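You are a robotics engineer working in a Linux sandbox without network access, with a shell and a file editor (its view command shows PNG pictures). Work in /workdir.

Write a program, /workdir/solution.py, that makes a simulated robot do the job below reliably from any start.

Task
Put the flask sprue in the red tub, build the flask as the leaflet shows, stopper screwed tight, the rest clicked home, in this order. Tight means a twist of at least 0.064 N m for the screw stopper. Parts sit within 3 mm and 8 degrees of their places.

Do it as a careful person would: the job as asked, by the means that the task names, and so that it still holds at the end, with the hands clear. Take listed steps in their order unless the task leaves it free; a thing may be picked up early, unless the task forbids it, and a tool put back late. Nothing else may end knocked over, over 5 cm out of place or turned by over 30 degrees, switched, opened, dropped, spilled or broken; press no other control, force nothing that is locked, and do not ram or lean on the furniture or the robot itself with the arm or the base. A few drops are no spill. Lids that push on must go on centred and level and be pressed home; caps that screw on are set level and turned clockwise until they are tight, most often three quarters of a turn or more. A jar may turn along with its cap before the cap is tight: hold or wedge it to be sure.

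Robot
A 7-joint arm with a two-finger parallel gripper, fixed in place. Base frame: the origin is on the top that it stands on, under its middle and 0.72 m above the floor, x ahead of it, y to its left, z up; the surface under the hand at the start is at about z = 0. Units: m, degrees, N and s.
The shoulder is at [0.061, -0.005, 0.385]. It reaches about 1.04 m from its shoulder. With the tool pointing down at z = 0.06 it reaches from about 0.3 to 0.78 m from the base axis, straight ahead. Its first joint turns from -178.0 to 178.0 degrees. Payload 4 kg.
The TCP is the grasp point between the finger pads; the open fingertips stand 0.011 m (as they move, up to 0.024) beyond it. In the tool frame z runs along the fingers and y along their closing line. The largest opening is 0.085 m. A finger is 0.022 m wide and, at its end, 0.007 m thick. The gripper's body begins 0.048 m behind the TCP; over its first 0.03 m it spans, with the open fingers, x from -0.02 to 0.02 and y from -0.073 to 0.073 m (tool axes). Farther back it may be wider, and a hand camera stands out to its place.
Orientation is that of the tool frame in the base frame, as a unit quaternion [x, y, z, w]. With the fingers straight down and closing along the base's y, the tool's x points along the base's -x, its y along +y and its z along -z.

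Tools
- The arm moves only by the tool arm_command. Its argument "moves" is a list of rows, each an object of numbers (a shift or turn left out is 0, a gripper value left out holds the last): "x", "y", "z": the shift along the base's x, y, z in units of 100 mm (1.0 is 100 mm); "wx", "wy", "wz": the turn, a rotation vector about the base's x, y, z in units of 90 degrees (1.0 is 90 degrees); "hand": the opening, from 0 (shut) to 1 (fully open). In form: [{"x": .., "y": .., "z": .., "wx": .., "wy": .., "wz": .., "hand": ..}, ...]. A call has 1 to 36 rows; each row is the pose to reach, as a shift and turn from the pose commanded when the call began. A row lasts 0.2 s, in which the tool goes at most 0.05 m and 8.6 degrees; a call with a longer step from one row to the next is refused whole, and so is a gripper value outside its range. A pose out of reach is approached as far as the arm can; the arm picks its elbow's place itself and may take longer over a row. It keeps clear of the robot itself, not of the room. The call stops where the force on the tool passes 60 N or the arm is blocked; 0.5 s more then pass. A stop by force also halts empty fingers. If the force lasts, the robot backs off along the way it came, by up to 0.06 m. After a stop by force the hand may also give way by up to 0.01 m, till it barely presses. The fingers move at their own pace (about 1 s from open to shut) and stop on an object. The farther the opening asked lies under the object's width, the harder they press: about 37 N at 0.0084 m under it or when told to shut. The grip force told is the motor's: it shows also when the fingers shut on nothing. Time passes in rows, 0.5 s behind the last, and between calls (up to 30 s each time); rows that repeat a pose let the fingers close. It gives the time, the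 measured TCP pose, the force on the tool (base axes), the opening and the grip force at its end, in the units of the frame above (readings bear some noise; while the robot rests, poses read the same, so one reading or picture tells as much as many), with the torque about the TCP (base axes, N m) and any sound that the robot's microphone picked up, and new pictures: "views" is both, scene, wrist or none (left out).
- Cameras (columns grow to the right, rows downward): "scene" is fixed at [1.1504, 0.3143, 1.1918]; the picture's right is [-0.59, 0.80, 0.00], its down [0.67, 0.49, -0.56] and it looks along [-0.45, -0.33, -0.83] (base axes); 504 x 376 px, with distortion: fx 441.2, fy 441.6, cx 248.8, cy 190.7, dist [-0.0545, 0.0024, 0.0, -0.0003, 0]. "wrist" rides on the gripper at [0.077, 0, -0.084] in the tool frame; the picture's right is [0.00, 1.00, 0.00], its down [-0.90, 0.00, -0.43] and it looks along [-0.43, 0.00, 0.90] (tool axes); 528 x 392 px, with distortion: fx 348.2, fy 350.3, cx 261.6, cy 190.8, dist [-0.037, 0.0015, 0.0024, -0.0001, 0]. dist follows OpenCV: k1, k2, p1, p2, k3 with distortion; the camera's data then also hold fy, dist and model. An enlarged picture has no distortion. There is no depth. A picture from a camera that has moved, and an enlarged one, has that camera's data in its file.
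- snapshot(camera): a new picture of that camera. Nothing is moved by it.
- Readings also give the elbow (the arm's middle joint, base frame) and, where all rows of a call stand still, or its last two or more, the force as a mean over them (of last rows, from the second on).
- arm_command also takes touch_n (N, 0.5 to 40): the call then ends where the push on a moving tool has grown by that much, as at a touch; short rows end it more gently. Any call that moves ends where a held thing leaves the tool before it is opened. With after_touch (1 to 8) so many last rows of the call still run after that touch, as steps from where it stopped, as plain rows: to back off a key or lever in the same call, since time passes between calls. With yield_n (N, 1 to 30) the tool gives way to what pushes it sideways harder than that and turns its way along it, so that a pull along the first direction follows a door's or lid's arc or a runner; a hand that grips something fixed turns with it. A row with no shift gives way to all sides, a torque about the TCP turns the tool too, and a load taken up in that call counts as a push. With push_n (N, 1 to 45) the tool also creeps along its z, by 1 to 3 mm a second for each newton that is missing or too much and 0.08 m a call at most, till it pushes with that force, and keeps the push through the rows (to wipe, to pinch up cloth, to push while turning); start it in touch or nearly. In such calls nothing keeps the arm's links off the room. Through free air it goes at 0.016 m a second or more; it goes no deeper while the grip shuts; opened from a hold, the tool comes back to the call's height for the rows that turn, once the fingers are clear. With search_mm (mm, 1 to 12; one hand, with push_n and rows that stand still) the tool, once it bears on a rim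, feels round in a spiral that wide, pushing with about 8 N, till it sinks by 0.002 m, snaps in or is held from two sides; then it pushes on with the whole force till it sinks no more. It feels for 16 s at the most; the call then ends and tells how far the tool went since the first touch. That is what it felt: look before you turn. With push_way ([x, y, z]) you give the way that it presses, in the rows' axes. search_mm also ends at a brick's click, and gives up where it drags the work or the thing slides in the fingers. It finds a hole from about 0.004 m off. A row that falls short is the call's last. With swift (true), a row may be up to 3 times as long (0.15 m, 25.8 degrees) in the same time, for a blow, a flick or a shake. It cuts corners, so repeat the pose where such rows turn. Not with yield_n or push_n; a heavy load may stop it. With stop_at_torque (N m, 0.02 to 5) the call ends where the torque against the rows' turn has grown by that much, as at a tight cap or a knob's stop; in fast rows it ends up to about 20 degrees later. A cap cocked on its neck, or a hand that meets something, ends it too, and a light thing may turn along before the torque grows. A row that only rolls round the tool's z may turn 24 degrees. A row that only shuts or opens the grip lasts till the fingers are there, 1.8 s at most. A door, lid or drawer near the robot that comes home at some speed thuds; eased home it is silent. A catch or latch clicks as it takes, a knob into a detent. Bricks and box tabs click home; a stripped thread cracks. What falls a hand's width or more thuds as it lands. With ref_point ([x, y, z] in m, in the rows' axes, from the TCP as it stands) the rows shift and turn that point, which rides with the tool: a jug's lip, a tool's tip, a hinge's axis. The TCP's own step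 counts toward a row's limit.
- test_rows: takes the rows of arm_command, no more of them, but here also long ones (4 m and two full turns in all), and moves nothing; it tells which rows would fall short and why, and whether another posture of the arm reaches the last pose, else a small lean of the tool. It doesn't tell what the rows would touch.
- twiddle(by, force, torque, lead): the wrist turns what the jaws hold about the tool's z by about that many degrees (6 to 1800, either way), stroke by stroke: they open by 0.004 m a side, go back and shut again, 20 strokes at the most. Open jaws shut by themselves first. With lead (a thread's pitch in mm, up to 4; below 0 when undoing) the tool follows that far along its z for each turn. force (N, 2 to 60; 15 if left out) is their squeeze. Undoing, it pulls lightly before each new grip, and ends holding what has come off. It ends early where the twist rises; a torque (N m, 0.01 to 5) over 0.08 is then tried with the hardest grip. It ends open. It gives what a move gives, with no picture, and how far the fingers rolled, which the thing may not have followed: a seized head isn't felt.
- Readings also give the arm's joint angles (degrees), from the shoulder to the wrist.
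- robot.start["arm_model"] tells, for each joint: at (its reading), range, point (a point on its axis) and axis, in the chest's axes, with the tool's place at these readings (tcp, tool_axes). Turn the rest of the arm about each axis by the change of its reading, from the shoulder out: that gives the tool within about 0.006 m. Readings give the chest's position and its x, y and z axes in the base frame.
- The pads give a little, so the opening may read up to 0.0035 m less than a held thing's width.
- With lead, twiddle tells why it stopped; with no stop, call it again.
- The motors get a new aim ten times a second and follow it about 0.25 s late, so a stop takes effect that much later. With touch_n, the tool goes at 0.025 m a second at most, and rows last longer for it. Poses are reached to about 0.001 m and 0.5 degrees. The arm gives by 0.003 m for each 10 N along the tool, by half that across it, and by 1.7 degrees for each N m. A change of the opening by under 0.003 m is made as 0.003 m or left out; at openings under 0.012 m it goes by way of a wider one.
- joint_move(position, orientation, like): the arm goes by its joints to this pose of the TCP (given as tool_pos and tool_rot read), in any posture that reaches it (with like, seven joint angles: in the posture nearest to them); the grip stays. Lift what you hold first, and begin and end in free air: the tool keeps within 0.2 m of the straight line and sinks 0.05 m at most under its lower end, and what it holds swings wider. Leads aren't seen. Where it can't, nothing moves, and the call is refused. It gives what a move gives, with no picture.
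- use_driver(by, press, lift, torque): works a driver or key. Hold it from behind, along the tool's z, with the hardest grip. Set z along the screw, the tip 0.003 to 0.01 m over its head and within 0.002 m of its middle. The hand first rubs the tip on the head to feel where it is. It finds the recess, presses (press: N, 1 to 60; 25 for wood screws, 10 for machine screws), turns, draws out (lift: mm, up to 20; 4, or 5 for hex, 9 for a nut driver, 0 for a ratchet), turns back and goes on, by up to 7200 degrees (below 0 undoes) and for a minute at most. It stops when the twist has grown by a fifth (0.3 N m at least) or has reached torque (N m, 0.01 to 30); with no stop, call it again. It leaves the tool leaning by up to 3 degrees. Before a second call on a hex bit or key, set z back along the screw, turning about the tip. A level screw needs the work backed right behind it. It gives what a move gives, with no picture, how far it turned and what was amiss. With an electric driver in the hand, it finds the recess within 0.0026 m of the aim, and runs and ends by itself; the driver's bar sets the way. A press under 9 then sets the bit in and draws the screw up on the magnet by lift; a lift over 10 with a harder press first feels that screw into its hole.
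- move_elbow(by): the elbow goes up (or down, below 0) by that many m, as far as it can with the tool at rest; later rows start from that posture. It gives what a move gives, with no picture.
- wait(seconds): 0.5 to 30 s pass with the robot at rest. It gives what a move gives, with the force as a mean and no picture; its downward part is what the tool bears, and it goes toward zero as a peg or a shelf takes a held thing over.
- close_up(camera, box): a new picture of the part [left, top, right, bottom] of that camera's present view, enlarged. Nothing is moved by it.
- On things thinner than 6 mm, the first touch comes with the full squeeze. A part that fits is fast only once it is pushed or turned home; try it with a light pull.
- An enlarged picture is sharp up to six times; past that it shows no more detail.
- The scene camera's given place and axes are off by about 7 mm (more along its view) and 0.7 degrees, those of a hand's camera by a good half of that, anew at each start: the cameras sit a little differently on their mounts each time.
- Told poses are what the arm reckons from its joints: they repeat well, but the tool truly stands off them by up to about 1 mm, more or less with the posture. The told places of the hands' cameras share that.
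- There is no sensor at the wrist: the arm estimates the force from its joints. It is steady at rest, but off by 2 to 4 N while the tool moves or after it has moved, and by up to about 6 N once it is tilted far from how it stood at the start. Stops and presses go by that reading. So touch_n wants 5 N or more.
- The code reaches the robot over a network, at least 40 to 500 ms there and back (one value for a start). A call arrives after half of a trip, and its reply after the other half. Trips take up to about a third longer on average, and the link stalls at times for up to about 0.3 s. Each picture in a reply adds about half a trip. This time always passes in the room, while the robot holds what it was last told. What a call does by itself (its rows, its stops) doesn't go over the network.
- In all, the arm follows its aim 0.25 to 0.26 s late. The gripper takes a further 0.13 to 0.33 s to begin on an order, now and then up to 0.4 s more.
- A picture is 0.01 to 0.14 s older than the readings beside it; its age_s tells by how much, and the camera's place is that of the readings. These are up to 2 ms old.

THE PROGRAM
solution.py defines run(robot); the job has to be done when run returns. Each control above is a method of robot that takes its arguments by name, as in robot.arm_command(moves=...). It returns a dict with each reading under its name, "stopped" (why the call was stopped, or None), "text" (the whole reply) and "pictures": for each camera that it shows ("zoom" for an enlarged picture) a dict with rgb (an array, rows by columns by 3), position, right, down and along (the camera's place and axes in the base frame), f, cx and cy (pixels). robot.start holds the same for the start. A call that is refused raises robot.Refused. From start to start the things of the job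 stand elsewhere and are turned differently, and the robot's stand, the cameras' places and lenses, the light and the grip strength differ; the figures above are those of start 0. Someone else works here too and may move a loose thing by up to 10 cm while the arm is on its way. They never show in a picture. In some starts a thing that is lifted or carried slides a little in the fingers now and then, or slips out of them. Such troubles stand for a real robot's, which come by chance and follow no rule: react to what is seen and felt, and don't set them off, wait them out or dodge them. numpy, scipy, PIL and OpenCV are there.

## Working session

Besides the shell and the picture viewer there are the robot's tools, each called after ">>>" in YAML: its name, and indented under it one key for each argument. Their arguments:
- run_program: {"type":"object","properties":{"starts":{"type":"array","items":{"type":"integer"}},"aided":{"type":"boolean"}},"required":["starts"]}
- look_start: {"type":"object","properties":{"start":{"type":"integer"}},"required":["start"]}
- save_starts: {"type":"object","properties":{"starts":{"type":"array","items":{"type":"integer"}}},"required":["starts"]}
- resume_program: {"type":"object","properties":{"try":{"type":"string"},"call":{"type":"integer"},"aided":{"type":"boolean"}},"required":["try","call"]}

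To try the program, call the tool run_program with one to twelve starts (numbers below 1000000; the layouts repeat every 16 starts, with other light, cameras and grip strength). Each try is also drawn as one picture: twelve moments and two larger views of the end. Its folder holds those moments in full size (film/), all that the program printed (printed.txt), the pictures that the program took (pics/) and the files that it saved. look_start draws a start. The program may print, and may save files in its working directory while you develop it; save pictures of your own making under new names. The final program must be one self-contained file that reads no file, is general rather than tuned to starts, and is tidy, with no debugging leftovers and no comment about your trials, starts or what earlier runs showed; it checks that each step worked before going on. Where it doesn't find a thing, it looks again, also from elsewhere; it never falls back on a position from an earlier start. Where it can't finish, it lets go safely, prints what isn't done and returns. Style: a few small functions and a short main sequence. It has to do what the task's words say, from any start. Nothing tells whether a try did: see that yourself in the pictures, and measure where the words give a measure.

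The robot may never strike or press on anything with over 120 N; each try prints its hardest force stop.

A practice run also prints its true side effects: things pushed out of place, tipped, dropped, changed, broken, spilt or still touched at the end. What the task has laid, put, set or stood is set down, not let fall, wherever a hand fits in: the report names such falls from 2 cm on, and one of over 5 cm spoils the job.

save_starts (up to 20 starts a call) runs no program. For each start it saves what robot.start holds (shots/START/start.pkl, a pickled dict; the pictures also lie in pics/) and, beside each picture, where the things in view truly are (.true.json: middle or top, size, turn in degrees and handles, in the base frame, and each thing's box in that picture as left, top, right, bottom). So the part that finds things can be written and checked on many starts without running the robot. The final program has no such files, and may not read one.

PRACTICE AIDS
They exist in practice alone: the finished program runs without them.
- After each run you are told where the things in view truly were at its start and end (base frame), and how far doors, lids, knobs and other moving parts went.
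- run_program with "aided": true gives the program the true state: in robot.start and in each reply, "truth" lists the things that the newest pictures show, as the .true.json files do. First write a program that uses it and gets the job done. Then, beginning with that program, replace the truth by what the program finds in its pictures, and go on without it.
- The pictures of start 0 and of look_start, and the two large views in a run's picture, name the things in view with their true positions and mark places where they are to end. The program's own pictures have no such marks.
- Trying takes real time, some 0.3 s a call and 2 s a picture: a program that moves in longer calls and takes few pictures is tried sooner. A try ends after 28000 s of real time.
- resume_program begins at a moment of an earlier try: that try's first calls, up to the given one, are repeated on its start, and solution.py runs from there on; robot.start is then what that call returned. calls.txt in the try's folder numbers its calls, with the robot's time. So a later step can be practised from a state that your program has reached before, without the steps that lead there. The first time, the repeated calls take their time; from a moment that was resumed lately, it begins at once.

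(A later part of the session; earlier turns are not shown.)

```bash
cd /workdir; cat src/30_plan.py src/40_see.py
```

```text
# ---------------------------------------------------------------- room to move

ENOUGH = 0.005
STAND = [(0.06, 0.0, 0.055, 0.42), (-0.07, 0.165, 0.04, 2.0), (0.0, 0.0, 0.125, 0.06)]
PLATE_MIDDLE, PLATE_HALF = np.array([0.01, 0.042, 0.0]), np.array([0.111, 0.173, 0.103])


def columns(name, thing):
    """Upright cylinders (x, y, radius, top) that cover the thing. The wall is placed by the leaflet in front of it."""
    if name == "leaflet":
        spots = [(-0.019 - back, b, 0.022, min(0.028 + 2 * back, 0.27))
                 for back in [*np.linspace(0, 0.121, 11), 0.15, 0.17] for b in np.linspace(-0.193, 0.193, 17)]
    elif name == "wall":
        spots = [(-0.24, b, 0.04, 2.0) for b in np.linspace(-0.9, 0.9, 61)]
    elif name == "tub":
        spots = [(a, b, 0.013, 0.046) for a in np.linspace(-0.047, 0.047, 7) for b in np.linspace(-0.047, 0.047, 7)]
    elif name == "fixture":
        spots = [(a, b, 0.012, 0.0105 if min(abs(a), abs(b)) > 0.05 else 0.006)
                 for a in np.linspace(-0.055, 0.055, 8) for b in np.linspace(-0.055, 0.055, 8)] + [(0, 0, 0.056, 0.013)]
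    elif name == "shell" and thing.lying:
        spots = ([(a, b, 0.025, 0.097) for a in np.linspace(0.018, 0.135, 7) for b in (-0.024, 0.024)]
                 + [(0.15, 0, 0.042, 0.09), (0.172, 0, 0.03, 0.078)]
                 + [(a, 0, 0.007, 0.053) for a in np.linspace(0.2, 0.245, 6)]
                 + [(a, b, 0.015, 0.04) for a in np.linspace(0.055, 0.13, 5) for b in (-0.066, 0.066)])
    elif thing.lying:
        part = PARTS[name]
        spots = [(a, 0, part.radius, 2 * part.radius) for a in np.linspace(0.1, 0.9, 5) * part.height]
    elif name == "shell":
        spots = [(0, 0, 0.049, 0.17), (0, 0, 0.038, 0.187), (0, 0, 0.03, 0.195), (0, 0, 0.006, 0.248),
                 (0.06, 0, 0.012, 0.143), (0.078, 0, 0.012, 0.143)]
    elif name == "foot":
        spots = [(0, 0, 0.049, 0.008), (0, 0, 0.0242, 0.0142)] + [(*0.0423 * heading(angle)[:2], 0.002, 0.02) for angle in range(0, 360, 12)]
    elif name == "liner":
        spots = [(0, 0, 0.039, 0.156), (0, 0, 0.02, 0.169)]
    else:
        spots = [(0, 0, PARTS[name].radius, PARTS[name].height)]
    ahead, left, base = heading(thing.yaw), heading(thing.yaw + 90), thing.at[2] * thing.upright
    return [(*(thing.at + a * ahead + b * left)[:2], radius, base + top) for a, b, radius, top in spots]


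def obstacles(things, but=()):
    return np.array(STAND + [c for name, thing in things.items() if name not in but for c in columns(name, thing)])


def hand_balls(opening):
    """Balls (x, y, z, radius) in the tool frame that cover the fingers, the gripper, the cameras and the wrist."""
    tip, half = fingertip(opening), opening / 2
    finger = [(half + 0.006, tip - back, 0.0065) for back in (0.006, 0.016, 0.027)]
    finger += [(half + 0.017, tip - 0.047, 0.012), (0.034 + 0.62 * half, -0.052, 0.013), (0.048 + 0.25 * half, -0.075, 0.013)]
    balls = [(x, side * y, z, radius) for y, z, radius in finger for x in (-0.006, 0.006) for side in (-1, 1)]
    balls += [(0, y, -0.07, 0.021) for y in (-0.018, 0.018)] + [(0.06, y, -0.148, 0.026) for y in (-0.022, 0.022)]
    balls += [(-0.044, 0, -0.102, 0.02), (0.084, 0, -0.095, 0.02), (0, 0, -0.125, 0.04)]
    return np.array(balls + [(0, 0, z, 0.045) for z in (-0.17, -0.215, -0.26, -0.31)])


def gap(balls, blocks):
    """The least distance from the balls to the cylinders and to the plate of the robot's stand."""
    across = np.hypot(balls[:, None, 0] - blocks[:, 0], balls[:, None, 1] - blocks[:, 1]) - blocks[:, 2]
    plate = (np.abs(balls[:, :3] - PLATE_MIDDLE) - PLATE_HALF).max(axis=1)
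    return (np.c_[np.maximum(across, balls[:, None, 2] - blocks[:, 3]), plate] - balls[:, 3:]).min()


def room(position, axes, opening, blocks):
    """How far hand and forearm stay from the obstacles, and all but the fingers from the table."""
    elbow, wrist = stance(posture(position, axes))[2:]
    balls = hand_balls(opening)
    balls[:, :3] = position + balls[:, :3] @ axes.T
    balls = np.vstack([balls, np.c_[np.linspace(wrist, elbow, 6), np.full(6, 0.048)]])
    return min(gap(balls, blocks), (balls[12:, 2] - balls[12:, 3]).min())


def climb(position, axes, height):
    """Poses straight up to this height, drawn in where the arm is too short, as far as the wrist can follow."""
    levels = np.linspace(position[2], height, int(abs(height - position[2]) / 0.035) + 2)
    poses = [(within_reach(np.r_[position[:2], z], axes), axes) for z in levels]
    return poses[:1] + list(itertools.takewhile(lambda pose: supple(*pose), poses[1:]))


def chord(start, end, height):
    """Postures in short legs from one to the other, with the tool on a straight line at this height as far as the arm allows."""
    def miss(arm, wrist, aim):
        return (stance(np.r_[arm[:2], 0.0, arm[2], wrist])[0] - SHOULDER - aim) * [1, 1, 3]

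    postures = legs(start, end, 45)
    first, last = (stance(joints)[0] - SHOULDER for joints in (start, end))
    for joints, aim, swing in zip(postures, *(np.linspace(*pair, len(postures)) for pair in ((first, last), (bearing(first), bearing(last))))):
        out = max(np.hypot(*aim[:2]), min(np.hypot(*first[:2]), np.hypot(*last[:2]), 0.35))
        aim = out * heading(swing) + max(aim[2], height - SHOULDER[2]) * UP
        low, high = np.array([-175.0, min(start[1], end[1], 0.0), 10.0]), np.array([175.0, 120.0, 138.0])
        joints[[0, 1, 3]] = least_squares(miss, np.clip(joints[[0, 1, 3]], low, high), bounds=(low, high), args=(joints[4:], aim),
                                          x_scale=100.0, xtol=1e-3).x
    return postures


def travel(arm, position, axes, blocks, opening=None):
    """Rise, swing over everything and come down at the pose."""
    widest, load = max(arm.opening, opening or 0.0), load_balls(arm.holding, arm.hold)

    def clearance(at, turned):
        balls = np.c_[at + load[:, :3] @ turned.T, load[:, 3]]
        return min((balls[:, 2] - balls[:, 3]).min(), gap(balls, blocks), room(at, turned, widest, blocks), 0.02)

    best = -np.inf
    for height in np.arange(min(max(arm.position[2], position[2]), 0.55), 0.6, 0.02):
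        ways = climb(arm.position, arm.axes, height), climb(position, axes, height)[::-1]
        ends = posture(*ways[0][-1], arm.joints), posture(*ways[1][0])
        over = [ends[0], *chord(*ends, height), ends[1]]
        least = min(clearance(*stance(joints)[:2]) for leg in zip(over[1:-2], over[2:-1]) for joints in np.linspace(*leg, 10))
        if least > best + 0.002:
            best, (up, down), postures = least, ways, over
        if best > 0.0175:
            break
    if best < min(clearance(*up[-1]), 0.0) - 0.002:
        raise Trouble("there is no free way for the arm")
    if not (arm.follow(up[1:]) and all(map(arm.swing, postures)) and arm.follow(down, None if arm.holding else opening)):
        raise Trouble(f"the arm was stopped on its way: {arm.stopped}")


def load_balls(name, hold):
    """Balls in the tool frame that cover what the hand holds."""
    if name not in ORDER:
        return np.array([[0.0, 0.0, 0.01, 0.035 if name else 0.015]])
    part = PARTS[name]
    balls = [(*hold.point(height), part.radius) for height in np.linspace(part.radius, max(part.radius, part.tip), 4)]
    return np.array(balls + ([(*hold.point(0.09), 0.088)] if name == "shell" else []))


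def grip_pose(part, thing, yaw, lean, span=None):
    """Where the tool stands when it holds the part. Yaw and lean count in the part's own axes, turned over if it is upside down.

    With a span they count in the base frame, for a grab round the middle of a lying part that is so wide between the fingers.
    """
    axes, side, tip = attitude(yaw, lean), 1.0 if lean >= 0 else -1.0, part.tip
    beyond, middle = np.interp(abs(lean), [0, 45, 65, 80], [-0.011, -0.001, 0.004, 0.013]), thing.point(part.height / 2)
    if span:
        thing, tip = Thing(middle * [1, 1, 0]), max(middle[2] - min(part.radius - 0.002, 0.02), 0.002)
    elif not thing.upright:
        if not thing.lying:
            thing, tip = Thing(thing.point(part.height)), part.height - part.shoulder - 0.005
        deepest = max(part.radius - 0.002, 0.6 * part.radius + 0.002)
        short = max(beyond + 0.022 * max(-axes[2, 2], 0.0) - deepest, 0.0)
        beyond, tip = beyond - short, max(tip + 1.4 * short * axes[2, 2], 0.002)
    position = tip * UP + side * beyond * heading(yaw) + axes @ [side * 0.011, part.aside, -fingertip(part.width)]
    return thing.at + thing.axes @ position, thing.axes @ axes


def opening_for(part, span=None):
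    return min((span or part.width) + part.play, 0.085)


def ease(pose, opening, blocks):
    """The room round the hand, as far as it matters, less a little for a twisted wrist."""
    if not reachable(*pose):
        return -1.0
    return min(room(*pose, opening, blocks), 0.018) - 1e-5 * np.abs(posture(*pose)[4::2]).sum()


def vantage(spot, distance, blocks, yaws=range(0, 360, 30)):
    """The easiest and most upright pose from which the open fingers point at the spot from this far."""
    attitudes = [attitude(yaw, lean) for lean in (0, 20, -20, 40, -40, 60) for yaw in yaws]
    return max(((spot - distance * axes[:, 2], axes) for axes in attitudes), key=lambda pose: ease(pose, 0.085, blocks) - 0.01 * pose[1][2, 2])


def best_grip(part, places, blocks, lean=0, roll=0):
    """The easiest grip with this lean that suits all these places, as (ease, yaw, lean)."""
    yaws = [bearing(-places[0].axes[2]) + 180 * (lean < 0) + by for by in {roll, -roll}] if places[0].lying else part.yaws
    return max((min(ease(grip_pose(part, place, yaw, lean), part.opening, blocks) for place in places), yaw, lean) for yaw in yaws)


def best_grab(part, thing, blocks, skew):
    """The easiest grab round the middle of a lying part with the fingers so far askew, as (ease, yaw, lean, span)."""
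    spans = {yaw: 2 * max(extent(part, thing.axes, heading(yaw + by)) for by in (90, -90))
             for yaw in thing.yaw + np.array([skew, -skew, 180 + skew, 180 - skew])}
    return max((ease(grip_pose(part, thing, yaw, lean, span), opening_for(part, span), blocks) - 1e-5 * abs(lean), yaw, lean, span)
               for yaw, span in spans.items() for lean in range(-60, 61, 15))


def grips(name, thing, blocks):
    """The grips that leave room for the hand: the roomy ones with the best lean first, the grabs after them."""
    part = PARTS[name]
    leans = part.leans if thing.lying else range(0, 66, 10) if thing.upright else (45, 55, 35, 20, 10, 0)
    found = [grip for roll, size in itertools.product(part.rolls if thing.lying else [0], leans)
             for grip in sorted((best_grip(part, [thing], blocks, lean, roll) for lean in {size, -size}), reverse=True)]
    found += [best_grab(part, thing, blocks, skew) for skew in part.skews if thing.lying]
    return sorted((grip for grip in found if grip[0] > 0.001), key=lambda grip: -min(grip[0], ENOUGH))


def best_turn(part, hold, spot, blocks):
    """The easiest way to have the held part stand at this spot, as (ease, place).

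    A part that is not held by its top can only be put on its side or its head, such that the hand can take it again.
    """
    def free(place):
        least = ease(carrying(hold, place), part.opening, blocks)
        if least > 0 and not place.upright:
            balls = np.array([(*place.point(share * part.height), part.radius) for share in (0.1, 0.3, 0.5, 0.7, 0.9)])
            least = min(least, gap(balls, blocks), max(best_grip(part, [place], blocks, by * part.leans[0])[0] for by in (1, -1)))
        return least, place

    across, aside, along = hold.axes[:, 2]
    if abs(aside) < 0.1 and (np.linalg.norm(hold.point(part.tip)) < 0.04 if part.height > 0.1 else along < -0.3):
        axes = np.eye(3)
    elif along > 0.9:
        axes = turn([1, 0, 0], 180)
    else:
        axes = attitude(0, np.degrees(np.arctan(along / across)) if abs(across) > 0.2 else 0) @ hold.axes
    return max((free(resting(part, spot, turn(UP, yaw) @ axes)) for yaw in range(0, 360, 15)), key=lambda pair: pair[0])


def free_place(name, hold, table, blocks, near):
    """A roomy place on the table, near these points, where the held part can be set down and taken again; or None."""
    part, grid = PARTS[name], level_grid((0.12, -0.7), (0.8, 0.7), cell=0.015).reshape(-1, 3)
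    spots = np.array([spot for spot in grid
                      if 0.3 < np.linalg.norm((spot - SHOULDER)[:2]) < 0.66 and inside(table, spot) > part.radius + 0.03])
    wide = blocks[:, 2] + 0.03 * (blocks[:, 3] > 0.08) + 0.04 * (name == "shell") * (blocks[:, 3] > 0.03)
    gaps = (np.linalg.norm(spots[:, None, :2] - blocks[:, :2], axis=2) - wide).min(axis=1) - part.radius
    merit = np.minimum(gaps, 0.035) - 0.02 * sum(np.linalg.norm(spots - point, axis=1) for point in near)
    best = 0.0, None
    for index in [index for index in np.argsort(-merit) if gaps[index] > 0.008][:80]:
        free, place = best_turn(part, hold, spots[index], blocks)
        if place.upright:
            free = min(free, best_grip(part, [place], blocks)[0] - ENOUGH / 2)
        best = (free, place) if free > best[0] + 0.001 else best
        if free > 1.4 * ENOUGH:
            break
    return best[1]


# ---------------------------------------------------------------- pictures

CELL = 0.002
ROUND = np.array([heading(angle) for angle in range(0, 360, 20)])


class View:
    """A picture with its camera, whose mount is corrected by what the arm has measured."""

    def __init__(self, picture, arm):
        self.picture, self.rgb, self.known = picture, picture["rgb"].astype(np.float32), {}
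        self.tones = tones(cv2.GaussianBlur(self.rgb, (0, 0), 0.7))
        arm.wood = wood_tone(self.tones) if arm.wood is None else arm.wood
        self.tones -= arm.wood
        self.remount(arm.mount)
        self.free = np.ones(self.rgb.shape[:2], np.float32)
        for block in finger_blocks(arm.opening):
            corners = self.project(arm.position + block @ arm.axes.T)
            cv2.fillConvexPoly(self.free, cv2.convexHull(corners.astype(np.int32)), 0.0)

    def remount(self, mount):
        told = Rotation.from_matrix(np.column_stack([self.picture[key] for key in ("right", "down", "along")]))
        self.origin = self.picture["position"] + told.apply(mount[:3])
        self.axes = (told * Rotation.from_rotvec(mount[3:])).as_matrix()
        return self

    def project(self, points):
        seen = (points - self.origin) @ self.axes
        return seen[..., :2] / np.maximum(seen[..., 2:], 0.01) * self.picture["f"] + [self.picture["cx"], self.picture["cy"]]

    def on_level(self, pixels, height):
        rays = (pixels - [self.picture["cx"], self.picture["cy"]]) / self.picture["f"] @ self.axes[:, :2].T + self.axes[:, 2]
        return self.origin + rays * (height - self.origin[2]) / rays[..., 2:]

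    def likeness(self, colour):
        """For each pixel, from 0 to 1, how well it has this colour."""
        if colour not in self.known:
            low, high = np.float32(COLOURS[colour]).T
            off = np.maximum(np.maximum(low - self.tones, self.tones - high), 0) / np.float32([0.25, 0.05, 0.06])
            self.known[colour] = np.exp(-(off * off).sum(axis=2)) * self.free
        return self.known[colour]

    def sample(self, image, points):
        """The image's values at a two-dimensional array of points; zero outside the picture."""
        return cv2.remap(image, self.project(points).astype(np.float32), None, cv2.INTER_LINEAR)


def finger_blocks(opening):
    """The corners, in the tool frame, of blocks that cover the pads and their links."""
    half, tip = opening / 2, fingertip(opening)
    pad = [(0.011, half - 0.001, half + 0.009, tip), (0.012, half - 0.001, half + 0.0145, tip - 0.006),
           (0.012, half - 0.001, half + 0.0145, tip - 0.04)]
    link = [(0.012, half + 0.006, half + 0.018, tip - 0.018), (0.018, half + 0.004, half + 0.034, tip - 0.042),
            (0.02, 0.008, half + 0.04, -0.06)]
    return [np.array([(x * deep, side * y, z) for deep, *ys, z in block for y in ys for x in (-1, 1)])
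            for block in (pad, link) for side in (-1, 1)]


def tones(rgb):
    """Brightness, redness and blueness, as logarithms."""
    red, green, blue = np.moveaxis(np.log(rgb + 8.0), -1, 0)
    return np.stack([green, red - green, blue - green], axis=-1)


def wood_tone(picture):
    """The tones of the table in a picture of it: those of the warmest colour that fills much of its brighter half."""
    pixels = picture.reshape(-1, 3)
    bright = pixels[pixels[:, 0] > np.median(pixels[:, 0])]
    warm = np.array_split(bright[np.argsort(bright[:, 1] - bright[:, 2])], 5)[3]
    return np.median(pixels[(np.abs(pixels - np.median(warm, axis=0)) < [0.5, 0.06, 0.08]).all(axis=1)], axis=0)


def level_grid(low, high, height=0.0, cell=CELL):
    x, y = np.meshgrid(np.arange(low[0], high[0], cell), np.arange(low[1], high[1], cell))
    return np.stack([x, y, np.full_like(x, height)], axis=-1)


def hull(points):
    return cv2.convexHull(np.float32(points[:, :2]))


def inside(polygon, point):
    return cv2.pointPolygonTest(polygon, (float(point[0]), float(point[1])), True)


def find_table(views, spot, fixture):
    """The outline of the wooden top round this spot, as far as the views show it; square with the fixture, if that is known."""
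    grid = level_grid(spot - 0.9, spot + 0.9, cell=0.006)
    wood = np.max([view.sample(view.likeness("wood") * (view.tones[..., 0] > -0.35), grid) for view in views], axis=0)
    patches = cv2.connectedComponents(cv2.morphologyEx(np.uint8(wood > 0.8), cv2.MORPH_OPEN, np.ones((5, 5))))[1]
    large = np.flatnonzero(np.bincount(patches[(np.linalg.norm(grid - spot, axis=2) < 0.55) & (patches > 0)]) > 500)
    points = np.vstack([spot + 0.05 * ROUND, grid[np.isin(patches, large)]])
    if fixture:
        points = points @ fixture.axes
        points = np.array(list(itertools.product(*zip(points.min(axis=0), points.max(axis=0))))) @ fixture.axes.T
    return hull(points)


def next_station(table, views, blocks):
    """The pose, high up and well within the table's edges, that shows the most of what these views show least."""
    cells = np.array([cell for cell in level_grid((-1, -1), (1, 1), cell=0.04).reshape(-1, 3)
                      if inside(table, cell) > -0.1 and 0.15 < np.linalg.norm(cell) < 1.05])

    def shows(origin, axes):
        seen = (cells - origin) @ axes
        across, down = np.abs(seen[:, 0] / seen[:, 2]), seen[:, 1] / seen[:, 2]
        return (across < 0.65) & (down > -0.5) & (down < np.where(across < 0.3, 0.5, 0.12))

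    def merit(pose):
        eye = pose[0] + pose[1] @ CAMERA_AT
        again = any(np.linalg.norm(eye - view.origin) < 0.07 for view in views)
        return wanted @ shows(eye, pose[1] @ CAMERA_AXES) + 800 * min(inside(table, eye) - 0.17, 0.0) - 300 * again

    wanted = 0.25 ** sum(shows(view.origin, view.axes).astype(int) for view in views) * np.ones(len(cells))
    poses = [(SHOULDER * [1, 1, 0] + out * heading(swing) + 0.42 * UP, attitude(swing, lean))
             for out, lean in ((0.29, 0), (0.34, 10), (0.39, 15), (0.5, 20), (0.61, 20), (0.72, 25)) for swing in range(-150, 151, 6)]
    return next(pose for pose in sorted(poses, key=merit, reverse=True) if room(*pose, 0.085, blocks) > 0.035)


# ---------------------------------------------------------------- fitting outlines

def outline(section, eye):
    """The visible creases and limbs of a turned part, as points and tangents in its own frame."""
    points, tangents, sides = [], [], np.roll(section, -1, axis=0) - section
    for (r, z), before, (wider, higher) in zip(section, np.roll(sides, 1, axis=0), sides):
        outs = np.array([heading(angle) for angle in np.linspace(0, 360, int(3000 * r), endpoint=False)]).reshape(-1, 3)
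        facing = [up * (outs @ eye - r) - out * (eye[2] - z) for out, up in (before, (wider, higher))]
        outs = outs[(facing[0] * facing[1] < 0) | (abs(wrap(bearing((wider, higher)) - bearing(before))) > 25)]
        points += list(r * outs + z * UP)
        tangents += list(np.cross(UP, outs))
        cosine = (r + wider / higher * (eye[2] - z)) / (np.hypot(*eye[:2]) + 1e-6) if r > 0 and higher > 0 else 1.0
        for side in (-1, 1) if abs(cosine) < 1 else ():
            out = heading(bearing(eye) + side * np.degrees(np.arccos(cosine)))
            for up in np.arange(0.001, higher, 0.002):
                points.append((r + wider / higher * up) * out + (z + up) * UP)
                tangents.append(UP + wider / higher * out)
    points, solid = np.array(points), np.zeros((1100, 300), np.uint8)
    solid = cv2.erode(cv2.fillPoly(solid, [np.int32(section * 5000 + [0, 5])], 1), np.ones((3, 3)))
    sight = (eye - points) / np.linalg.norm(eye - points, axis=1, keepdims=True)
    rays = points[:, None] + sight[:, None] * np.linspace(0.022, 0.46, 120)[:, None] ** 2
    places = np.stack([np.hypot(rays[..., 0], rays[..., 1]), rays[..., 2] + 0.001], axis=-1) * 5000
    seen = ~cv2.remap(solid, places.astype(np.float32), None, cv2.INTER_NEAREST).any(axis=1)
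    return points[seen], np.array(tangents)[seen]


def edge_scores(view, section, thing, twists, blur):
    """For each small twist (shift, turn) of the thing: how well its outline then lies on edges of the picture."""
    points, tangents = (local @ thing.axes.T for local in outline(section, (view.origin - thing.at) @ thing.axes))
    free = view.sample(view.free, (thing.at + points)[None])[0] > 0.99 if len(points) else []
    if sum(free) <= 0.25 * len(free):
        return np.zeros(len(twists))
    points, tangents = points[free], tangents[free]
    along = view.project(thing.at + points + 1e-4 * tangents) - view.project(thing.at + points)
    u, v = (along / np.linalg.norm(along, axis=1, keepdims=True)).T
    smooth = cv2.GaussianBlur(tones(view.rgb), (0, 0), blur) * np.float32([0.3, 0.45, 0.45]) * blur
    right, down = cv2.Sobel(smooth, -1, 1, 0), cv2.Sobel(smooth, -1, 0, 1)
    tensor = np.dstack([(right * right).sum(2), (right * down).sum(2), (down * down).sum(2)])
    arms = points - thing.axes[:, 2] * section[:, 1].max() / 2
    moved = thing.at + points + twists[:, None, :3] + np.cross(twists[:, None, 3:], arms)
    contrast = np.sqrt(np.abs((view.sample(tensor, moved) * np.c_[v * v, -2 * u * v, u * u]).sum(axis=2)))
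    return (contrast / (contrast + 0.12)).mean(axis=1)


def fit(views, section, thing, freedoms):
    """The pose, within these twists either way, at which the outline fits best, and how well it stands out."""
    pixel = np.linalg.norm(views[0].origin - thing.point(section[:, 1].max())) / views[0].picture["f"]
    freedoms, middle = np.array(freedoms, float), section[:, 1].max() / 2

    def scores(twists, blur):
        return np.mean([edge_scores(view, section, thing, twists, max(1.0, blur / pixel)) for view in views], axis=0)

    for steps, scale in ((7 if len(freedoms) < 3 else 4, 1.0), (3, 0.25), (2, 0.07), (2, 0.02)):
        twists = np.array(list(itertools.product(np.linspace(-scale, scale, 2 * steps + 1), repeat=len(freedoms)))) @ freedoms
        best = twists[np.argmax(scores(twists, 0.5 * np.abs(twists[:, :3]).max() / steps) - 1e-3 * np.linalg.norm(twists, axis=1))]
        thing = twisted(thing, middle, best)
    around = scores(np.array(shifts(*(size * heading(angle) for size in (0.0, 0.004, 0.007) for angle in range(0, 360, 45)))), 0.0003)
    return thing, around[0] - around[8:].mean()


def twisted(thing, height, twist):
    """The thing after a small shift and a small turn about its axis's point at this height."""
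    axes = Rotation.from_rotvec(twist[3:]).as_matrix() @ thing.axes
    return Thing(thing.point(height) + twist[:3] - height * axes[:, 2], axes=axes)


def shifts(*vectors):
    return [np.r_[vector, 0, 0, 0] for vector in vectors]


def turns(*vectors):
    return [np.r_[0, 0, 0, vector] for vector in vectors]
```

```bash
cd /workdir; cat src/45_find.py src/50_handle.py
```

```text
# ---------------------------------------------------------------- finding things

def square(half):
    return lambda ahead, left: np.maximum(np.abs(ahead), np.abs(left)) - half


def ring(inner, outer):
    return lambda ahead, left: np.maximum(np.hypot(ahead, left) - outer, inner - np.hypot(ahead, left))


def side_view(part):
    """The shape of a part that lies on its side."""
    rim = part.section[np.flatnonzero(part.section[:, 1] == 0)[-1]:np.argmax(part.section[:, 1]) + 1]
    return lambda ahead, left: np.maximum(np.abs(left) - np.interp(ahead + part.height / 2, rim[:, 1], rim[:, 0]),
                                          np.abs(ahead) - part.height / 2)


def leaflet_foot(ahead, left):
    """The shape of the strip along the leaflet's lower edge; what lies behind it does not count."""
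    return np.where(ahead > -0.03, np.maximum(ahead, np.abs(left) - 0.21), 1.0)


def matches(views, area, colour, level, shape, reach, yaws=(0.0,), count=1, margin=0.06):
    """The places (score, point, yaw) in the area where this shape, on this level, has the colour and stands out from the table."""
    corners = area.reshape(-1, 2)
    grid = level_grid(corners.min(axis=0) - 0.2, corners.max(axis=0) + 0.2, level)
    sums = np.float32([0.0, 0.0, 0.002])
    for view in views:
        weight = np.float32((view.origin[2] - level) / np.linalg.norm(view.origin - grid, axis=2, keepdims=True)) ** 8
        glare = (view.tones[..., 0] > 0.2) & (view.likeness(colour) < 0.5) & (colour in ("red", "orange", "teal"))
        layers = np.dstack([view.likeness(colour), view.likeness("wood"), view.free]) * np.float32(1 - 0.9 * glare)[..., None]
        sums = sums + weight * view.sample(layers, grid)
    own, wood = sums[..., 0] / sums[..., 2], sums[..., 1] / sums[..., 2]
    reach, best, turned, found = np.ceil(reach / CELL + 6) * CELL, np.zeros_like(own), np.zeros_like(own), []
    for yaw in yaws:
        local = level_grid((-reach, -reach), (reach + CELL / 2,) * 2) @ turn(UP, yaw)
        outside = shape(local[..., 0], local[..., 1])
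        core, rim = (mask / mask.sum() for mask in (outside < -0.0005, (outside > 0.003) & (outside < 0.011)))
        score = cv2.filter2D(own, -1, core - 0.7 * rim) * (0.6 + 0.4 * cv2.filter2D(wood, -1, rim))
        best, turned = np.maximum(best, score), np.where(score > best, yaw, turned)
    while len(found) < count and best.max() > 0.1:
        cell = np.unravel_index(np.argmax(best), best.shape)
        if inside(area, grid[cell]) > -margin:
            found.append((float(best[cell]), grid[cell] * [1, 1, 0], float(turned[cell])))
        best[np.linalg.norm(grid - grid[cell], axis=2) < 0.025] = -1.0
    return found


FITTINGS = {
    "fixture": dict(colour="black", level=0.006, shape=square(0.065), reach=0.093, yaws=range(0, 90, 3), margin=-0.06),
    "tub": dict(colour="red", level=0.03, shape=square(0.056), reach=0.08, yaws=range(0, 90, 5), margin=0.12),
    "leaflet": dict(colour="paper", level=0.004, shape=leaflet_foot, reach=0.215, yaws=range(0, 360, 3), margin=-0.03),
}


def find_fittings(views, area, names):
    """The fixture, the tub and the leaflet, as far as the pictures show them."""
    return {name: Thing(at, yaw) for name in names for score, at, yaw in matches(views, area, **FITTINGS[name]) if score > 0.3}


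def silhouette_score(views, part, thing):
    """How much more of the part's colour there is inside its silhouette than just round it."""
    skin = thing.at + (part.section[:, None, :1] * ROUND + part.section[:, None, 1:] * UP).reshape(-1, 3) @ thing.axes.T
    own, shown = np.zeros(3), np.ones(3)
    for view in views:
        rim = np.int32(hull(view.project(skin)).round())
        (left, top), (right, bottom) = np.maximum([rim.min(axis=(0, 1)) - 8, rim.max(axis=(0, 1)) + 8], 0)
        zones = np.zeros_like(view.free[top:bottom, left:right], np.uint8)
        if zones.size:
            cv2.fillConvexPoly(cv2.polylines(zones, [rim - [left, top]], True, 1, 10), rim - [left, top], 2)
            own += np.bincount(zones.ravel(), view.likeness(part.colour)[top:bottom, left:right].ravel(), 3)
            shown += np.bincount(zones.ravel(), view.free[top:bottom, left:right].ravel(), 3)
    return (own / shown) @ [0, -1, 1]


def slide_to_silhouette(views, part, thing):
    """Slide and turn the thing over the table while its silhouette fits better; returns (score, thing)."""
    best = silhouette_score(views, part, thing), thing
    for step in part.radius * np.array([0.5, 0.5, 0.25, 0.25, 0.12, 0.12, 0.06]):
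        tries = [twisted(best[1], part.height / 2, sign * twist) for twist in on_table(part, best[1], step) for sign in (1, -1)]
        best = max([best, *((silhouette_score(views, part, other), other) for other in tries)], key=lambda pair: pair[0])
    return best


def sightings(views, area, name, fallen, expected=()):
    """The likeliest places of a part, by its colour and then by its outline, as (score, name, thing, eye that saw it best).

    A hollow part that is upside down shows most edges of the upright one too, so that pose gets a head start.
    """
    part = PARTS[name]
    widest = part.section[part.section[:, 0] > 0.8 * part.radius]
    outer, level = widest[np.argmax(widest[:, 1])]
    places = matches(views, area, part.colour, level, ring(part.section[:, 0].min() if part.aside else -1.0, outer), outer, count=3)
    guesses, found = [(score, Thing(at)) for score, at, _ in places], []
    if fallen and any(part.rests):
        lying = matches(views, area, part.colour, part.radius, side_view(part), np.hypot(part.radius, part.height / 2),
                        range(0, 360, 5), count=3 if part.height > 0.06 else 1)
        lying = [(score, at, yaw + by) for score, at, yaw in lying for by in range(0, 360, 60 if part.height < 0.06 else 180)]
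        guesses = [slide_to_silhouette(views, part, resting(part, at, Thing(at, yaw, tilt, 61.0).axes))
                   for tilt in part.rests for _, at, yaw in (lying if tilt % 180 else places)]
    for score, thing in guesses + [(silhouette_score(views, part, thing), thing) for thing in expected]:
        top = thing.point(part.height)[None, None]
        near = sorted((view for view in views if view.sample(view.free, top)[0, 0] > 0.5), key=lambda view: np.linalg.norm(view.origin - top))
        fits = [(*fit([view], part.section, thing, on_table(part, thing, 0.008)), view.origin) for view in near[:2]]
        if fits:
            thing, sharp, eye = max(fits, key=lambda entry: entry[1])
            found.append((score + 2 * sharp + 0.13 * (thing.axes[2, 2] < -0.7), name, thing, eye))
    return found


def on_table(part, thing, by):
    """The freedoms of a part that rests on a level surface."""
    return shifts([by, 0, 0], [0, by, 0]) + (turns([0, 0, by / (0.01 + part.height / 2)]) if thing.lying else [])


FLAT = {"fixture": ("black", "steel"), "foot": ("teal", "mint")}      # a fallen part of another colour can be seen on these


def hides(name, thing, point, eye):
    """Whether the thing takes up the place under this point, or stands between it and the eye."""
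    spots, sight = np.array(columns(name, thing)), np.vstack([point * [1, 1, 0], np.linspace(point, eye, 40)])[:, None]
    return ((np.linalg.norm(sight[..., :2] - spots[:, :2], axis=2) < spots[:, 2] - 0.004) & (sight[..., 2] < spots[:, 3])).any()


def enter(seen, things, least=0.4):
    """Enter each part that is missing among the things, at its likeliest place that they leave open; returns their scores."""
    scores = {}
    for score, name, thing, eye in sorted(seen, key=lambda entry: -entry[0]):
        middle, others = thing.point(PARTS[name].height / 2), [other for other in things if PARTS[name].colour in FLAT.get(other, COLOURS)]
        if score > least and name not in things and not any(hides(other, things[other], middle, eye) for other in others):
            things[name], scores[name] = thing, score
    return scores


def find_handle(views, shell):
    """The yaw at which a narrow bar of the shell's colour stands out from it, and how clearly."""
    yaws = np.arange(0.0, 360.0, 0.5)
    ahead, left = (np.array([heading(yaw + by) for yaw in yaws])[:, None] for by in (0, 90))
    bar = shell.at + 0.134 * UP + ahead * np.linspace(0.056, 0.078, 10)[:, None]
    scores = 0.0
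    for view in views:
        colour = np.maximum(view.likeness("mint"), view.likeness("teal"))
        own, *beside = (np.mean([view.sample(colour, bar + by * left).mean(axis=1) for by in offsets], axis=0)
                        for offsets in (np.linspace(-0.007, 0.007, 8), np.linspace(0.008, 0.012, 4), np.linspace(-0.012, -0.008, 4)))
        scores += np.maximum(own - np.maximum(*beside), 0)
    near = np.abs(wrap(yaws - yaws[np.argmax(scores)])) < 8
    return bearing(np.maximum(scores[near] - scores.max() / 2, 0) @ ahead[near, 0]), scores.max()


# ---------------------------------------------------------------- calibration

def bolts(x, y, yaw):
    return np.array([[x, y, 0.0093] + 0.0752 * heading(yaw + corner) for corner in (45, 135, 225, 315)])


def bright_spots(view):
    """The middles of the bright spots that are as large and as round as a bolt's head."""
    grey, scale = cv2.GaussianBlur(view.rgb.min(axis=2), (0, 0), 0.7), view.picture["f"] / view.origin[2]
    window = np.ones((int(0.016 * scale) | 1,) * 2)
    top, ground = cv2.dilate(grey, window), cv2.morphologyEx(grey, cv2.MORPH_OPEN, window)
    _, _, boxes, middles = cv2.connectedComponentsWithStats(np.uint8((grey > (top + ground) / 2) & (top > 1.5 * ground + 10)))
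    return [middle for (_, _, wide, high, size), middle in zip(boxes, middles)
            if 25e-6 < size / scale ** 2 < 130e-6 and max(wide, high) < 1.5 * min(wide, high) and size > 0.55 * wide * high]


def calibrate(arm, fixture):
    """Measure the fixture and the camera's mount together, from the four bolts as seen from five poses."""
    seen, swing = [], bearing(fixture.at - SHOULDER)
    travel(arm, fixture.at + 0.06 * heading(swing - 90) + 0.31 * UP, attitude(swing - 90), obstacles({}))
    fixture = find_fittings([arm.look()], hull(fixture.at + 0.14 * ROUND), ["fixture"]).get("fixture", fixture)
    for aside, height, yaw in ((0.06, 0.31, -90), (0, 0.2, -90), (0, 0.2, 0), (0, 0.2, 90), (-0.06, 0.31, 90)):
        travel(arm, fixture.at + aside * heading(swing + 90) + height * UP, attitude(swing + yaw), obstacles({}))
        view = arm.look(fixture.at, 0.19)
        seen += [(view, number, spot) for spot in bright_spots(view)
                 for number, bolt in enumerate(bolts(*fixture.at[:2], fixture.yaw))
                 if np.linalg.norm(view.on_level(spot, bolt[2]) - bolt) < 0.02]

    def misses(guess):
        pixels = [view.remount(guess[3:]).project(bolts(*guess[:3])[number]) - spot for view, number, spot in seen]
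        return np.r_[np.ravel(pixels), guess[3:6] / 0.013, guess[6:] / 0.023]

    guess = np.r_[fixture.at[:2], fixture.yaw, arm.mount]
    for loss in ("soft_l1", "cauchy"):
        guess = least_squares(misses, guess, x_scale=[1e-3, 1e-3, 0.1] + [1e-3] * 6, loss=loss).x
    if (np.abs(misses(guess)[:-6].reshape(-1, 2)).max(axis=1, initial=0) < 1.5).sum() < 9:
        raise Trouble("the fixture's bolts were not seen")
    arm.mount = guess[3:]
    return Thing(np.r_[guess[:2], 0.0], guess[2])
# ---------------------------------------------------------------- handling parts

class Bench:
    """What is known of the table, at whose middle the fixed camera looks: where the things are and which parts are built in."""

    def __init__(self, robot):
        position, along = (np.array(robot.start["pictures"]["scene"][key]) for key in ("position", "along"))
        self.middle = position - along * position[2] / along[2]
        self.table = hull(self.middle + 0.12 * ROUND)
        self.things, self.built, self.may_lie = {}, [], {"shell", "sprue"}
        self.surveyed, self.sprue = False, "fast"

    def loose(self):
        return ["sprue"] * (self.sprue == "loose") + [name for name in ORDER if name not in self.built]

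    def require(self, *names):
        for name in names:
            if name not in self.things:
                raise Trouble(f"the {name} was not found")

    def handle_yaw(self):
        """The leaflet shows the handle towards the fixture's edge that is on the reader's right."""
        edge = self.things["fixture"].yaw
        return edge + 90 * round((self.things["leaflet"].yaw + 90 - edge) / 90)

    def obstacles_for(self, name, but):
        """The obstacles, with the flask as high as it will be when this part's turn comes."""
        flask = Thing(self.things["fixture"].at + 0.014 * UP, self.handle_yaw())
        index = list(PARTS).index(name)
        return np.vstack([obstacles(self.things, but), columns("foot" if index < 4 else "liner" if index < 7 else "shell", flask)])


def draw_in(arm, bench):
    """Bring the hand over the table and stand the upper arm upright, from where the arm can take any posture."""
    arm.move(np.r_[arm.position[:2], 0.42])
    swing = bearing(bench.middle - SHOULDER)
    twist = (arm.joints[0] + arm.joints[2] - swing) / 2
    arm.swing(np.array([swing + twist, 0.0, twist, 105.0, 0.0, 75.0, arm.joints[6]]))


def survey(arm, bench):
    """Look over the whole table for the things, from more places if one is missing."""
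    things, views = bench.things, []
    for count in range(1, 19):
        travel(arm, *next_station(bench.table, views, obstacles(things)), obstacles(things), 0.085)
        views.append(arm.look())
        if count > 2 and "fixture" not in things:
            with contextlib.suppress(Trouble):
                things.update({name: calibrate(arm, thing) for name, thing in find_fittings(views, bench.table, ["fixture"]).items()})
        views = [view.remount(arm.mount) for view in views]
        if not bench.surveyed:
            bench.table = find_table(views, bench.middle, things.get("fixture"))
        if count in (10, 14, 18):
            things.update(find_fittings(views, bench.table, ["tub", "leaflet"]))
            if all(name in things for name in FITTINGS):
                things["wall"] = Thing(things["leaflet"].at, bench.handle_yaw() - 90)
                if find_loose(arm, bench, views, bench.may_lie if count < 18 else PARTS):
                    break
    bench.require(*FITTINGS)
    bench.surveyed = True


def find_loose(arm, bench, views, fallen):
    """Find the loose parts anew; true if all are there. One in doubt gets a close look, and its next likeliest place if it fails that."""
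    things = bench.things
    seen = [sighting for name in bench.loose() for sighting in sightings(views, bench.table, name, name in fallen)]
    for name in bench.loose():
        things.pop(name, None)
    while scores := enter(seen, things):
        seen = [(score, name, thing, eye) for score, name, thing, eye in seen
                if name not in scores or np.linalg.norm(thing.at - things[name].at) > 0.02 + PARTS[name].height]
        if scores.pop("shell", None) and things["shell"].upright:
            things["shell"] = Thing(things["shell"].at, find_handle(views, things["shell"])[0])
        for name in [name for name in scores if scores[name] < 0.8 or name in fallen]:
            try:
                look_for(arm, bench, name)
            except Trouble:
                del things[name]
    return all(name in things for name in bench.loose())


def look_for(arm, bench, name):
    """Find the part again near where it was and see how it rests: in a wide picture, then in a close one."""
    part, things = PARTS[name], bench.things
    if not things[name].upright:
        bench.may_lie.add(name)
    travel(arm, *vantage(things[name].point(part.height / 2), 0.17 + part.height / 2, obstacles(things)), obstacles(things), 0.085)
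    for size, least in ((1.0, 0.4), (max(2 * part.radius, part.height) + 0.05, 0.65)):
        spot, others = things[name].point(part.height / 2), {other: things[other] for other in things if other != name}
        view = arm.look(spot, size)
        raised = [twisted(thing, 0.0, *shifts(level * (view.origin - spot) / view.origin[2])) for level in (0.012, 0.025)
                  for thing in (things[name], Thing(spot * [1, 1, 0])) if perched(bench, name)]
        seen = sightings([view], hull(spot + 0.07 * ROUND), name, name in bench.may_lie, [things[name], *raised])
        if not enter(seen, others, least) or inside(bench.table, others[name].at) < -0.06:
            raise Trouble(f"the {name} is not where it was")
        things[name] = others[name]
    if perched(bench, name):
        measure_perch(arm, bench, name, view)


def perched(bench, name):
    """Whether the part lies on the fixture or on the foot."""
    part, things = PARTS[name], bench.things
    flat = np.array([spot for other in FLAT if other in things and other != name for spot in columns(other, things[other])])
    return (np.linalg.norm(flat[:, :2] - things[name].point(part.height / 2)[:2], axis=1) < flat[:, 2] + 0.7 * part.radius).any()


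def measure_perch(arm, bench, name, first):
    """Find the height and the tilt of a part that has landed on something, with a second view from the other side."""
    part, thing, blocks = PARTS[name], bench.things[name], obstacles(bench.things)
    spot, yaw = thing.point(part.height / 2), yaw_and_lean(arm.axes)[0]
    travel(arm, *vantage(spot, 0.17, blocks, yaw + np.arange(120, 241, 30)), blocks, 0.085)
    views = [first, arm.look(spot, max(2 * part.radius, part.height) + 0.05)]
    for by in (0.012, 0.004, 0.002):
        thing = fit(views, part.section, thing, shifts(*(by * np.eye(3))))[0]
        thing = fit(views, part.section, thing, shifts(by / 2 * UP) + turns([25 * by, 0, 0], [0, 25 * by, 0]))[0]
    bench.things[name] = thing


def locate(arm, name, thing, within=0.01):
    """Where the part is exactly, from a close look at where it should be."""
    part = PARTS[name]
    view = arm.look(thing.point(part.tip), 2 * part.radius + 0.04)
    found, sharp = fit([view], part.section, thing, on_table(part, thing, within))
    if sharp < part.sharp or np.linalg.norm(found.point(part.tip) - thing.point(part.tip)) > 1.3 * within:
        raise Trouble(f"the {name} is not where it was")
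    return found


def check_grip(arm):
    if not arm.gripping():
        raise Trouble(f"the {arm.holding} is not held")


def pick_up(arm, bench, name, yaw, lean, span=None):
    part, things, grip = PARTS[name], bench.things, (yaw, lean, span)
    position, axes = grip_pose(part, things[name], *grip)
    way = np.cross(axes[:, 1], heading(yaw_and_lean(axes)[0]))
    above = (max(0.04, part.height - part.tip + 0.015) if things[name].upright else max(0.065, 2.2 * part.radius * bool(span))) * way
    bench.may_lie.add(name)
    travel(arm, position + above, axes, obstacles(things), opening_for(part, span))
    things[name] = locate(arm, name, things[name])
    position, axes = grip_pose(part, things[name], *grip)
    arm.settle(position + above - 0.005 * way, axes)
    arm.move(position, axes, step=0.005, touch_n=9)
    if (arm.position - position) @ way > 0.002:
        raise Trouble(f"the fingers met something on their way to the {name}")
    if things[name].upright:
        things[name] = locate(arm, name, things[name], within=0.004)
    arm.move(*grip_pose(part, things[name], *grip))
    arm.grip(max((min(part.width, part.height) if span else part.width) - (0.009 if part.height > 0.1 else 0.005), 0.0))
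    arm.holding, arm.hold = name, things.pop(name).seen_from(arm.position, arm.axes)
    arm.hold.at[1] -= arm.hold.point(part.height / 2 if span else part.tip)[1] + part.aside
    arm.rise(0.03, step=0.008)
    check_grip(arm)
    if not span and abs(arm.opening - part.width) > 0.005:
        raise Trouble(f"the {name} is not held right")


def measure_hold(arm):
    """See whether the part has slid down in the fingers."""
    part, thing = PARTS[arm.holding], arm.hold.carried_to(arm.position, arm.axes)
    view = arm.look(thing.point(part.tip), 2 * part.radius + 0.03)
    (_, unmoved), (found, sharp) = (fit([view], part.section, thing, shifts(by * UP, *(0.0012 * arm.axes.T[:2]))) for by in (0.0005, 0.007))
    if sharp > max(part.sharp, 1.4 * unmoved):
        arm.hold.at += arm.axes[2] * min(found.at[2] - thing.at[2], 0.0)


def measure_droop(arm):
    """See how far a long part that was lifted by its end has sagged in the fingers; it always does a little."""
    part, view = PARTS[arm.holding], arm.look()
    slides = np.array(shifts(*(arm.axes @ [x, 0, z] for x, z in itertools.product(np.linspace(-0.004, 0.004, 5), repeat=2))))

    def sagged(by):
        hold = twisted(arm.hold, part.tip + 0.004, *turns([0, np.radians(by) * np.sign(arm.hold.axes[0, 2]), 0]))
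        return edge_scores(view, part.section, hold.carried_to(arm.position, arm.axes), slides, 2.0).max() - 0.003 * abs(by - 7), hold

    arm.hold = max(map(sagged, range(-2, 35, 3)), key=lambda pair: pair[0])[1]


def underside(arm):
    """The height of the held part's underside, whichever way up it is."""
    held = arm.hold.carried_to(arm.position, arm.axes)
    return held.at[2] - (0.0 if held.upright else resting(PARTS[arm.holding], np.zeros(3), held.axes).at[2])


def lower(arm, height):
    """Lower the held part until it bears on something, or is a little under this height."""
    arm.rise(min(height - 0.003 - underside(arm), 0.0), step=0.004, touch_n=6)


def let_go(arm, bench):
    name, place = arm.holding, arm.hold.carried_to(arm.position, arm.axes)
    arm.grip(max(PARTS[name].opening, opening_for(PARTS[name], arm.opening - 0.004)))
    bench.things[name], arm.holding = Thing(place.at, place.yaw), None
    arm.rise(0.05, step=0.015)


def put_down(arm, bench, place):
    """Set the held part on the table. One that hangs askew in the fingers meets it early, with its edge."""
    name = arm.holding
    position, axes = carrying(arm.hold, place)
    travel(arm, position + 0.035 * UP, axes, obstacles(bench.things))
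    check_grip(arm)
    if place.upright and abs(arm.hold.axes[2, 2]) < 0.3:
        measure_droop(arm)
        position, axes = carrying(arm.hold, place)
        arm.move(position + 0.025 * UP, axes, step=0.01)
    lower(arm, -0.012)
    if underside(arm) > 0.005 + 0.25 * PARTS[name].radius:
        raise Trouble(f"something is in the way of the {name}")
    let_go(arm, bench)
    bench.things[name] = place
    look_for(arm, bench, name)


def make_room(arm, bench, name, spared=()):
    """Move the parts that keep the hand from this one, but not those spared; returns the grips that are then free."""
    things = bench.things

    def grips_without(*names):
        return grips(name, things[name], obstacles(things, but=[name, *names]))

    while not grips_without():
        near = {other: np.linalg.norm(things[other].at - things[name].point(PARTS[name].tip)) for other in bench.loose()
                if other in things and other not in (name, *spared)}
        near = [other for other in sorted(near, key=near.get) if near[other] < 0.3]
        if not grips_without(*near):
            raise Trouble(f"the hand cannot get at the {name}")
        spared = (*spared, max(near, key=lambda other: len(grips_without(other))))
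        stage(arm, bench, spared[-1], (*spared, name))
    return grips_without()


def stage(arm, bench, name, spared=()):
    """Set the part down where the hand can take it from above; elsewhere than now if it is in the way of those spared."""
    part, things = PARTS[name], bench.things
    for _, *grip in make_room(arm, bench, name, spared):
        hold = things[name].seen_from(*grip_pose(part, things[name], *grip))
        blocks = bench.obstacles_for(name, but=[] if spared else [name])
        place = free_place(name, hold, bench.table, blocks, near=[things[name].at, things["fixture"].at])
        if place:
            pick_up(arm, bench, name, *grip)
            return put_down(arm, bench, place)
    raise Trouble(f"there is no free place for the {name}")


def clear_fixture(arm, bench):
    """Move the parts that the hand could not get at beside the finished flask."""
    for index, name in enumerate(bench.loose()):
        if name in bench.things:
            thing, blocks = bench.things[name], bench.obstacles_for(name, but=bench.loose()[:index + 1])
            near = np.linalg.norm(thing.at - bench.things["fixture"].at) < 0.1 + PARTS[name].radius
            if near and PARTS[name].height > 0.04 or not any(grip[0] > 0.6 * ENOUGH for grip in grips(name, thing, blocks)):
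                stage(arm, bench, name)


def fetch(arm, bench, name, *goal):
    """Take the part from straight above, with a grip that also suits the goal, if there is one."""
    for _ in range(5):
        if name == "shell" and bench.things[name].upright:
            measure_shell(arm, bench, PARTS[name].height)
        free, *grip = best_grip(PARTS[name], [bench.things[name], *goal], obstacles(bench.things, but=[name]))
        if free > 0.6 * ENOUGH and bench.things[name].upright:
            return pick_up(arm, bench, name, *grip)
        stage(arm, bench, name)
    raise Trouble(f"the hand cannot get at the {name}")
```

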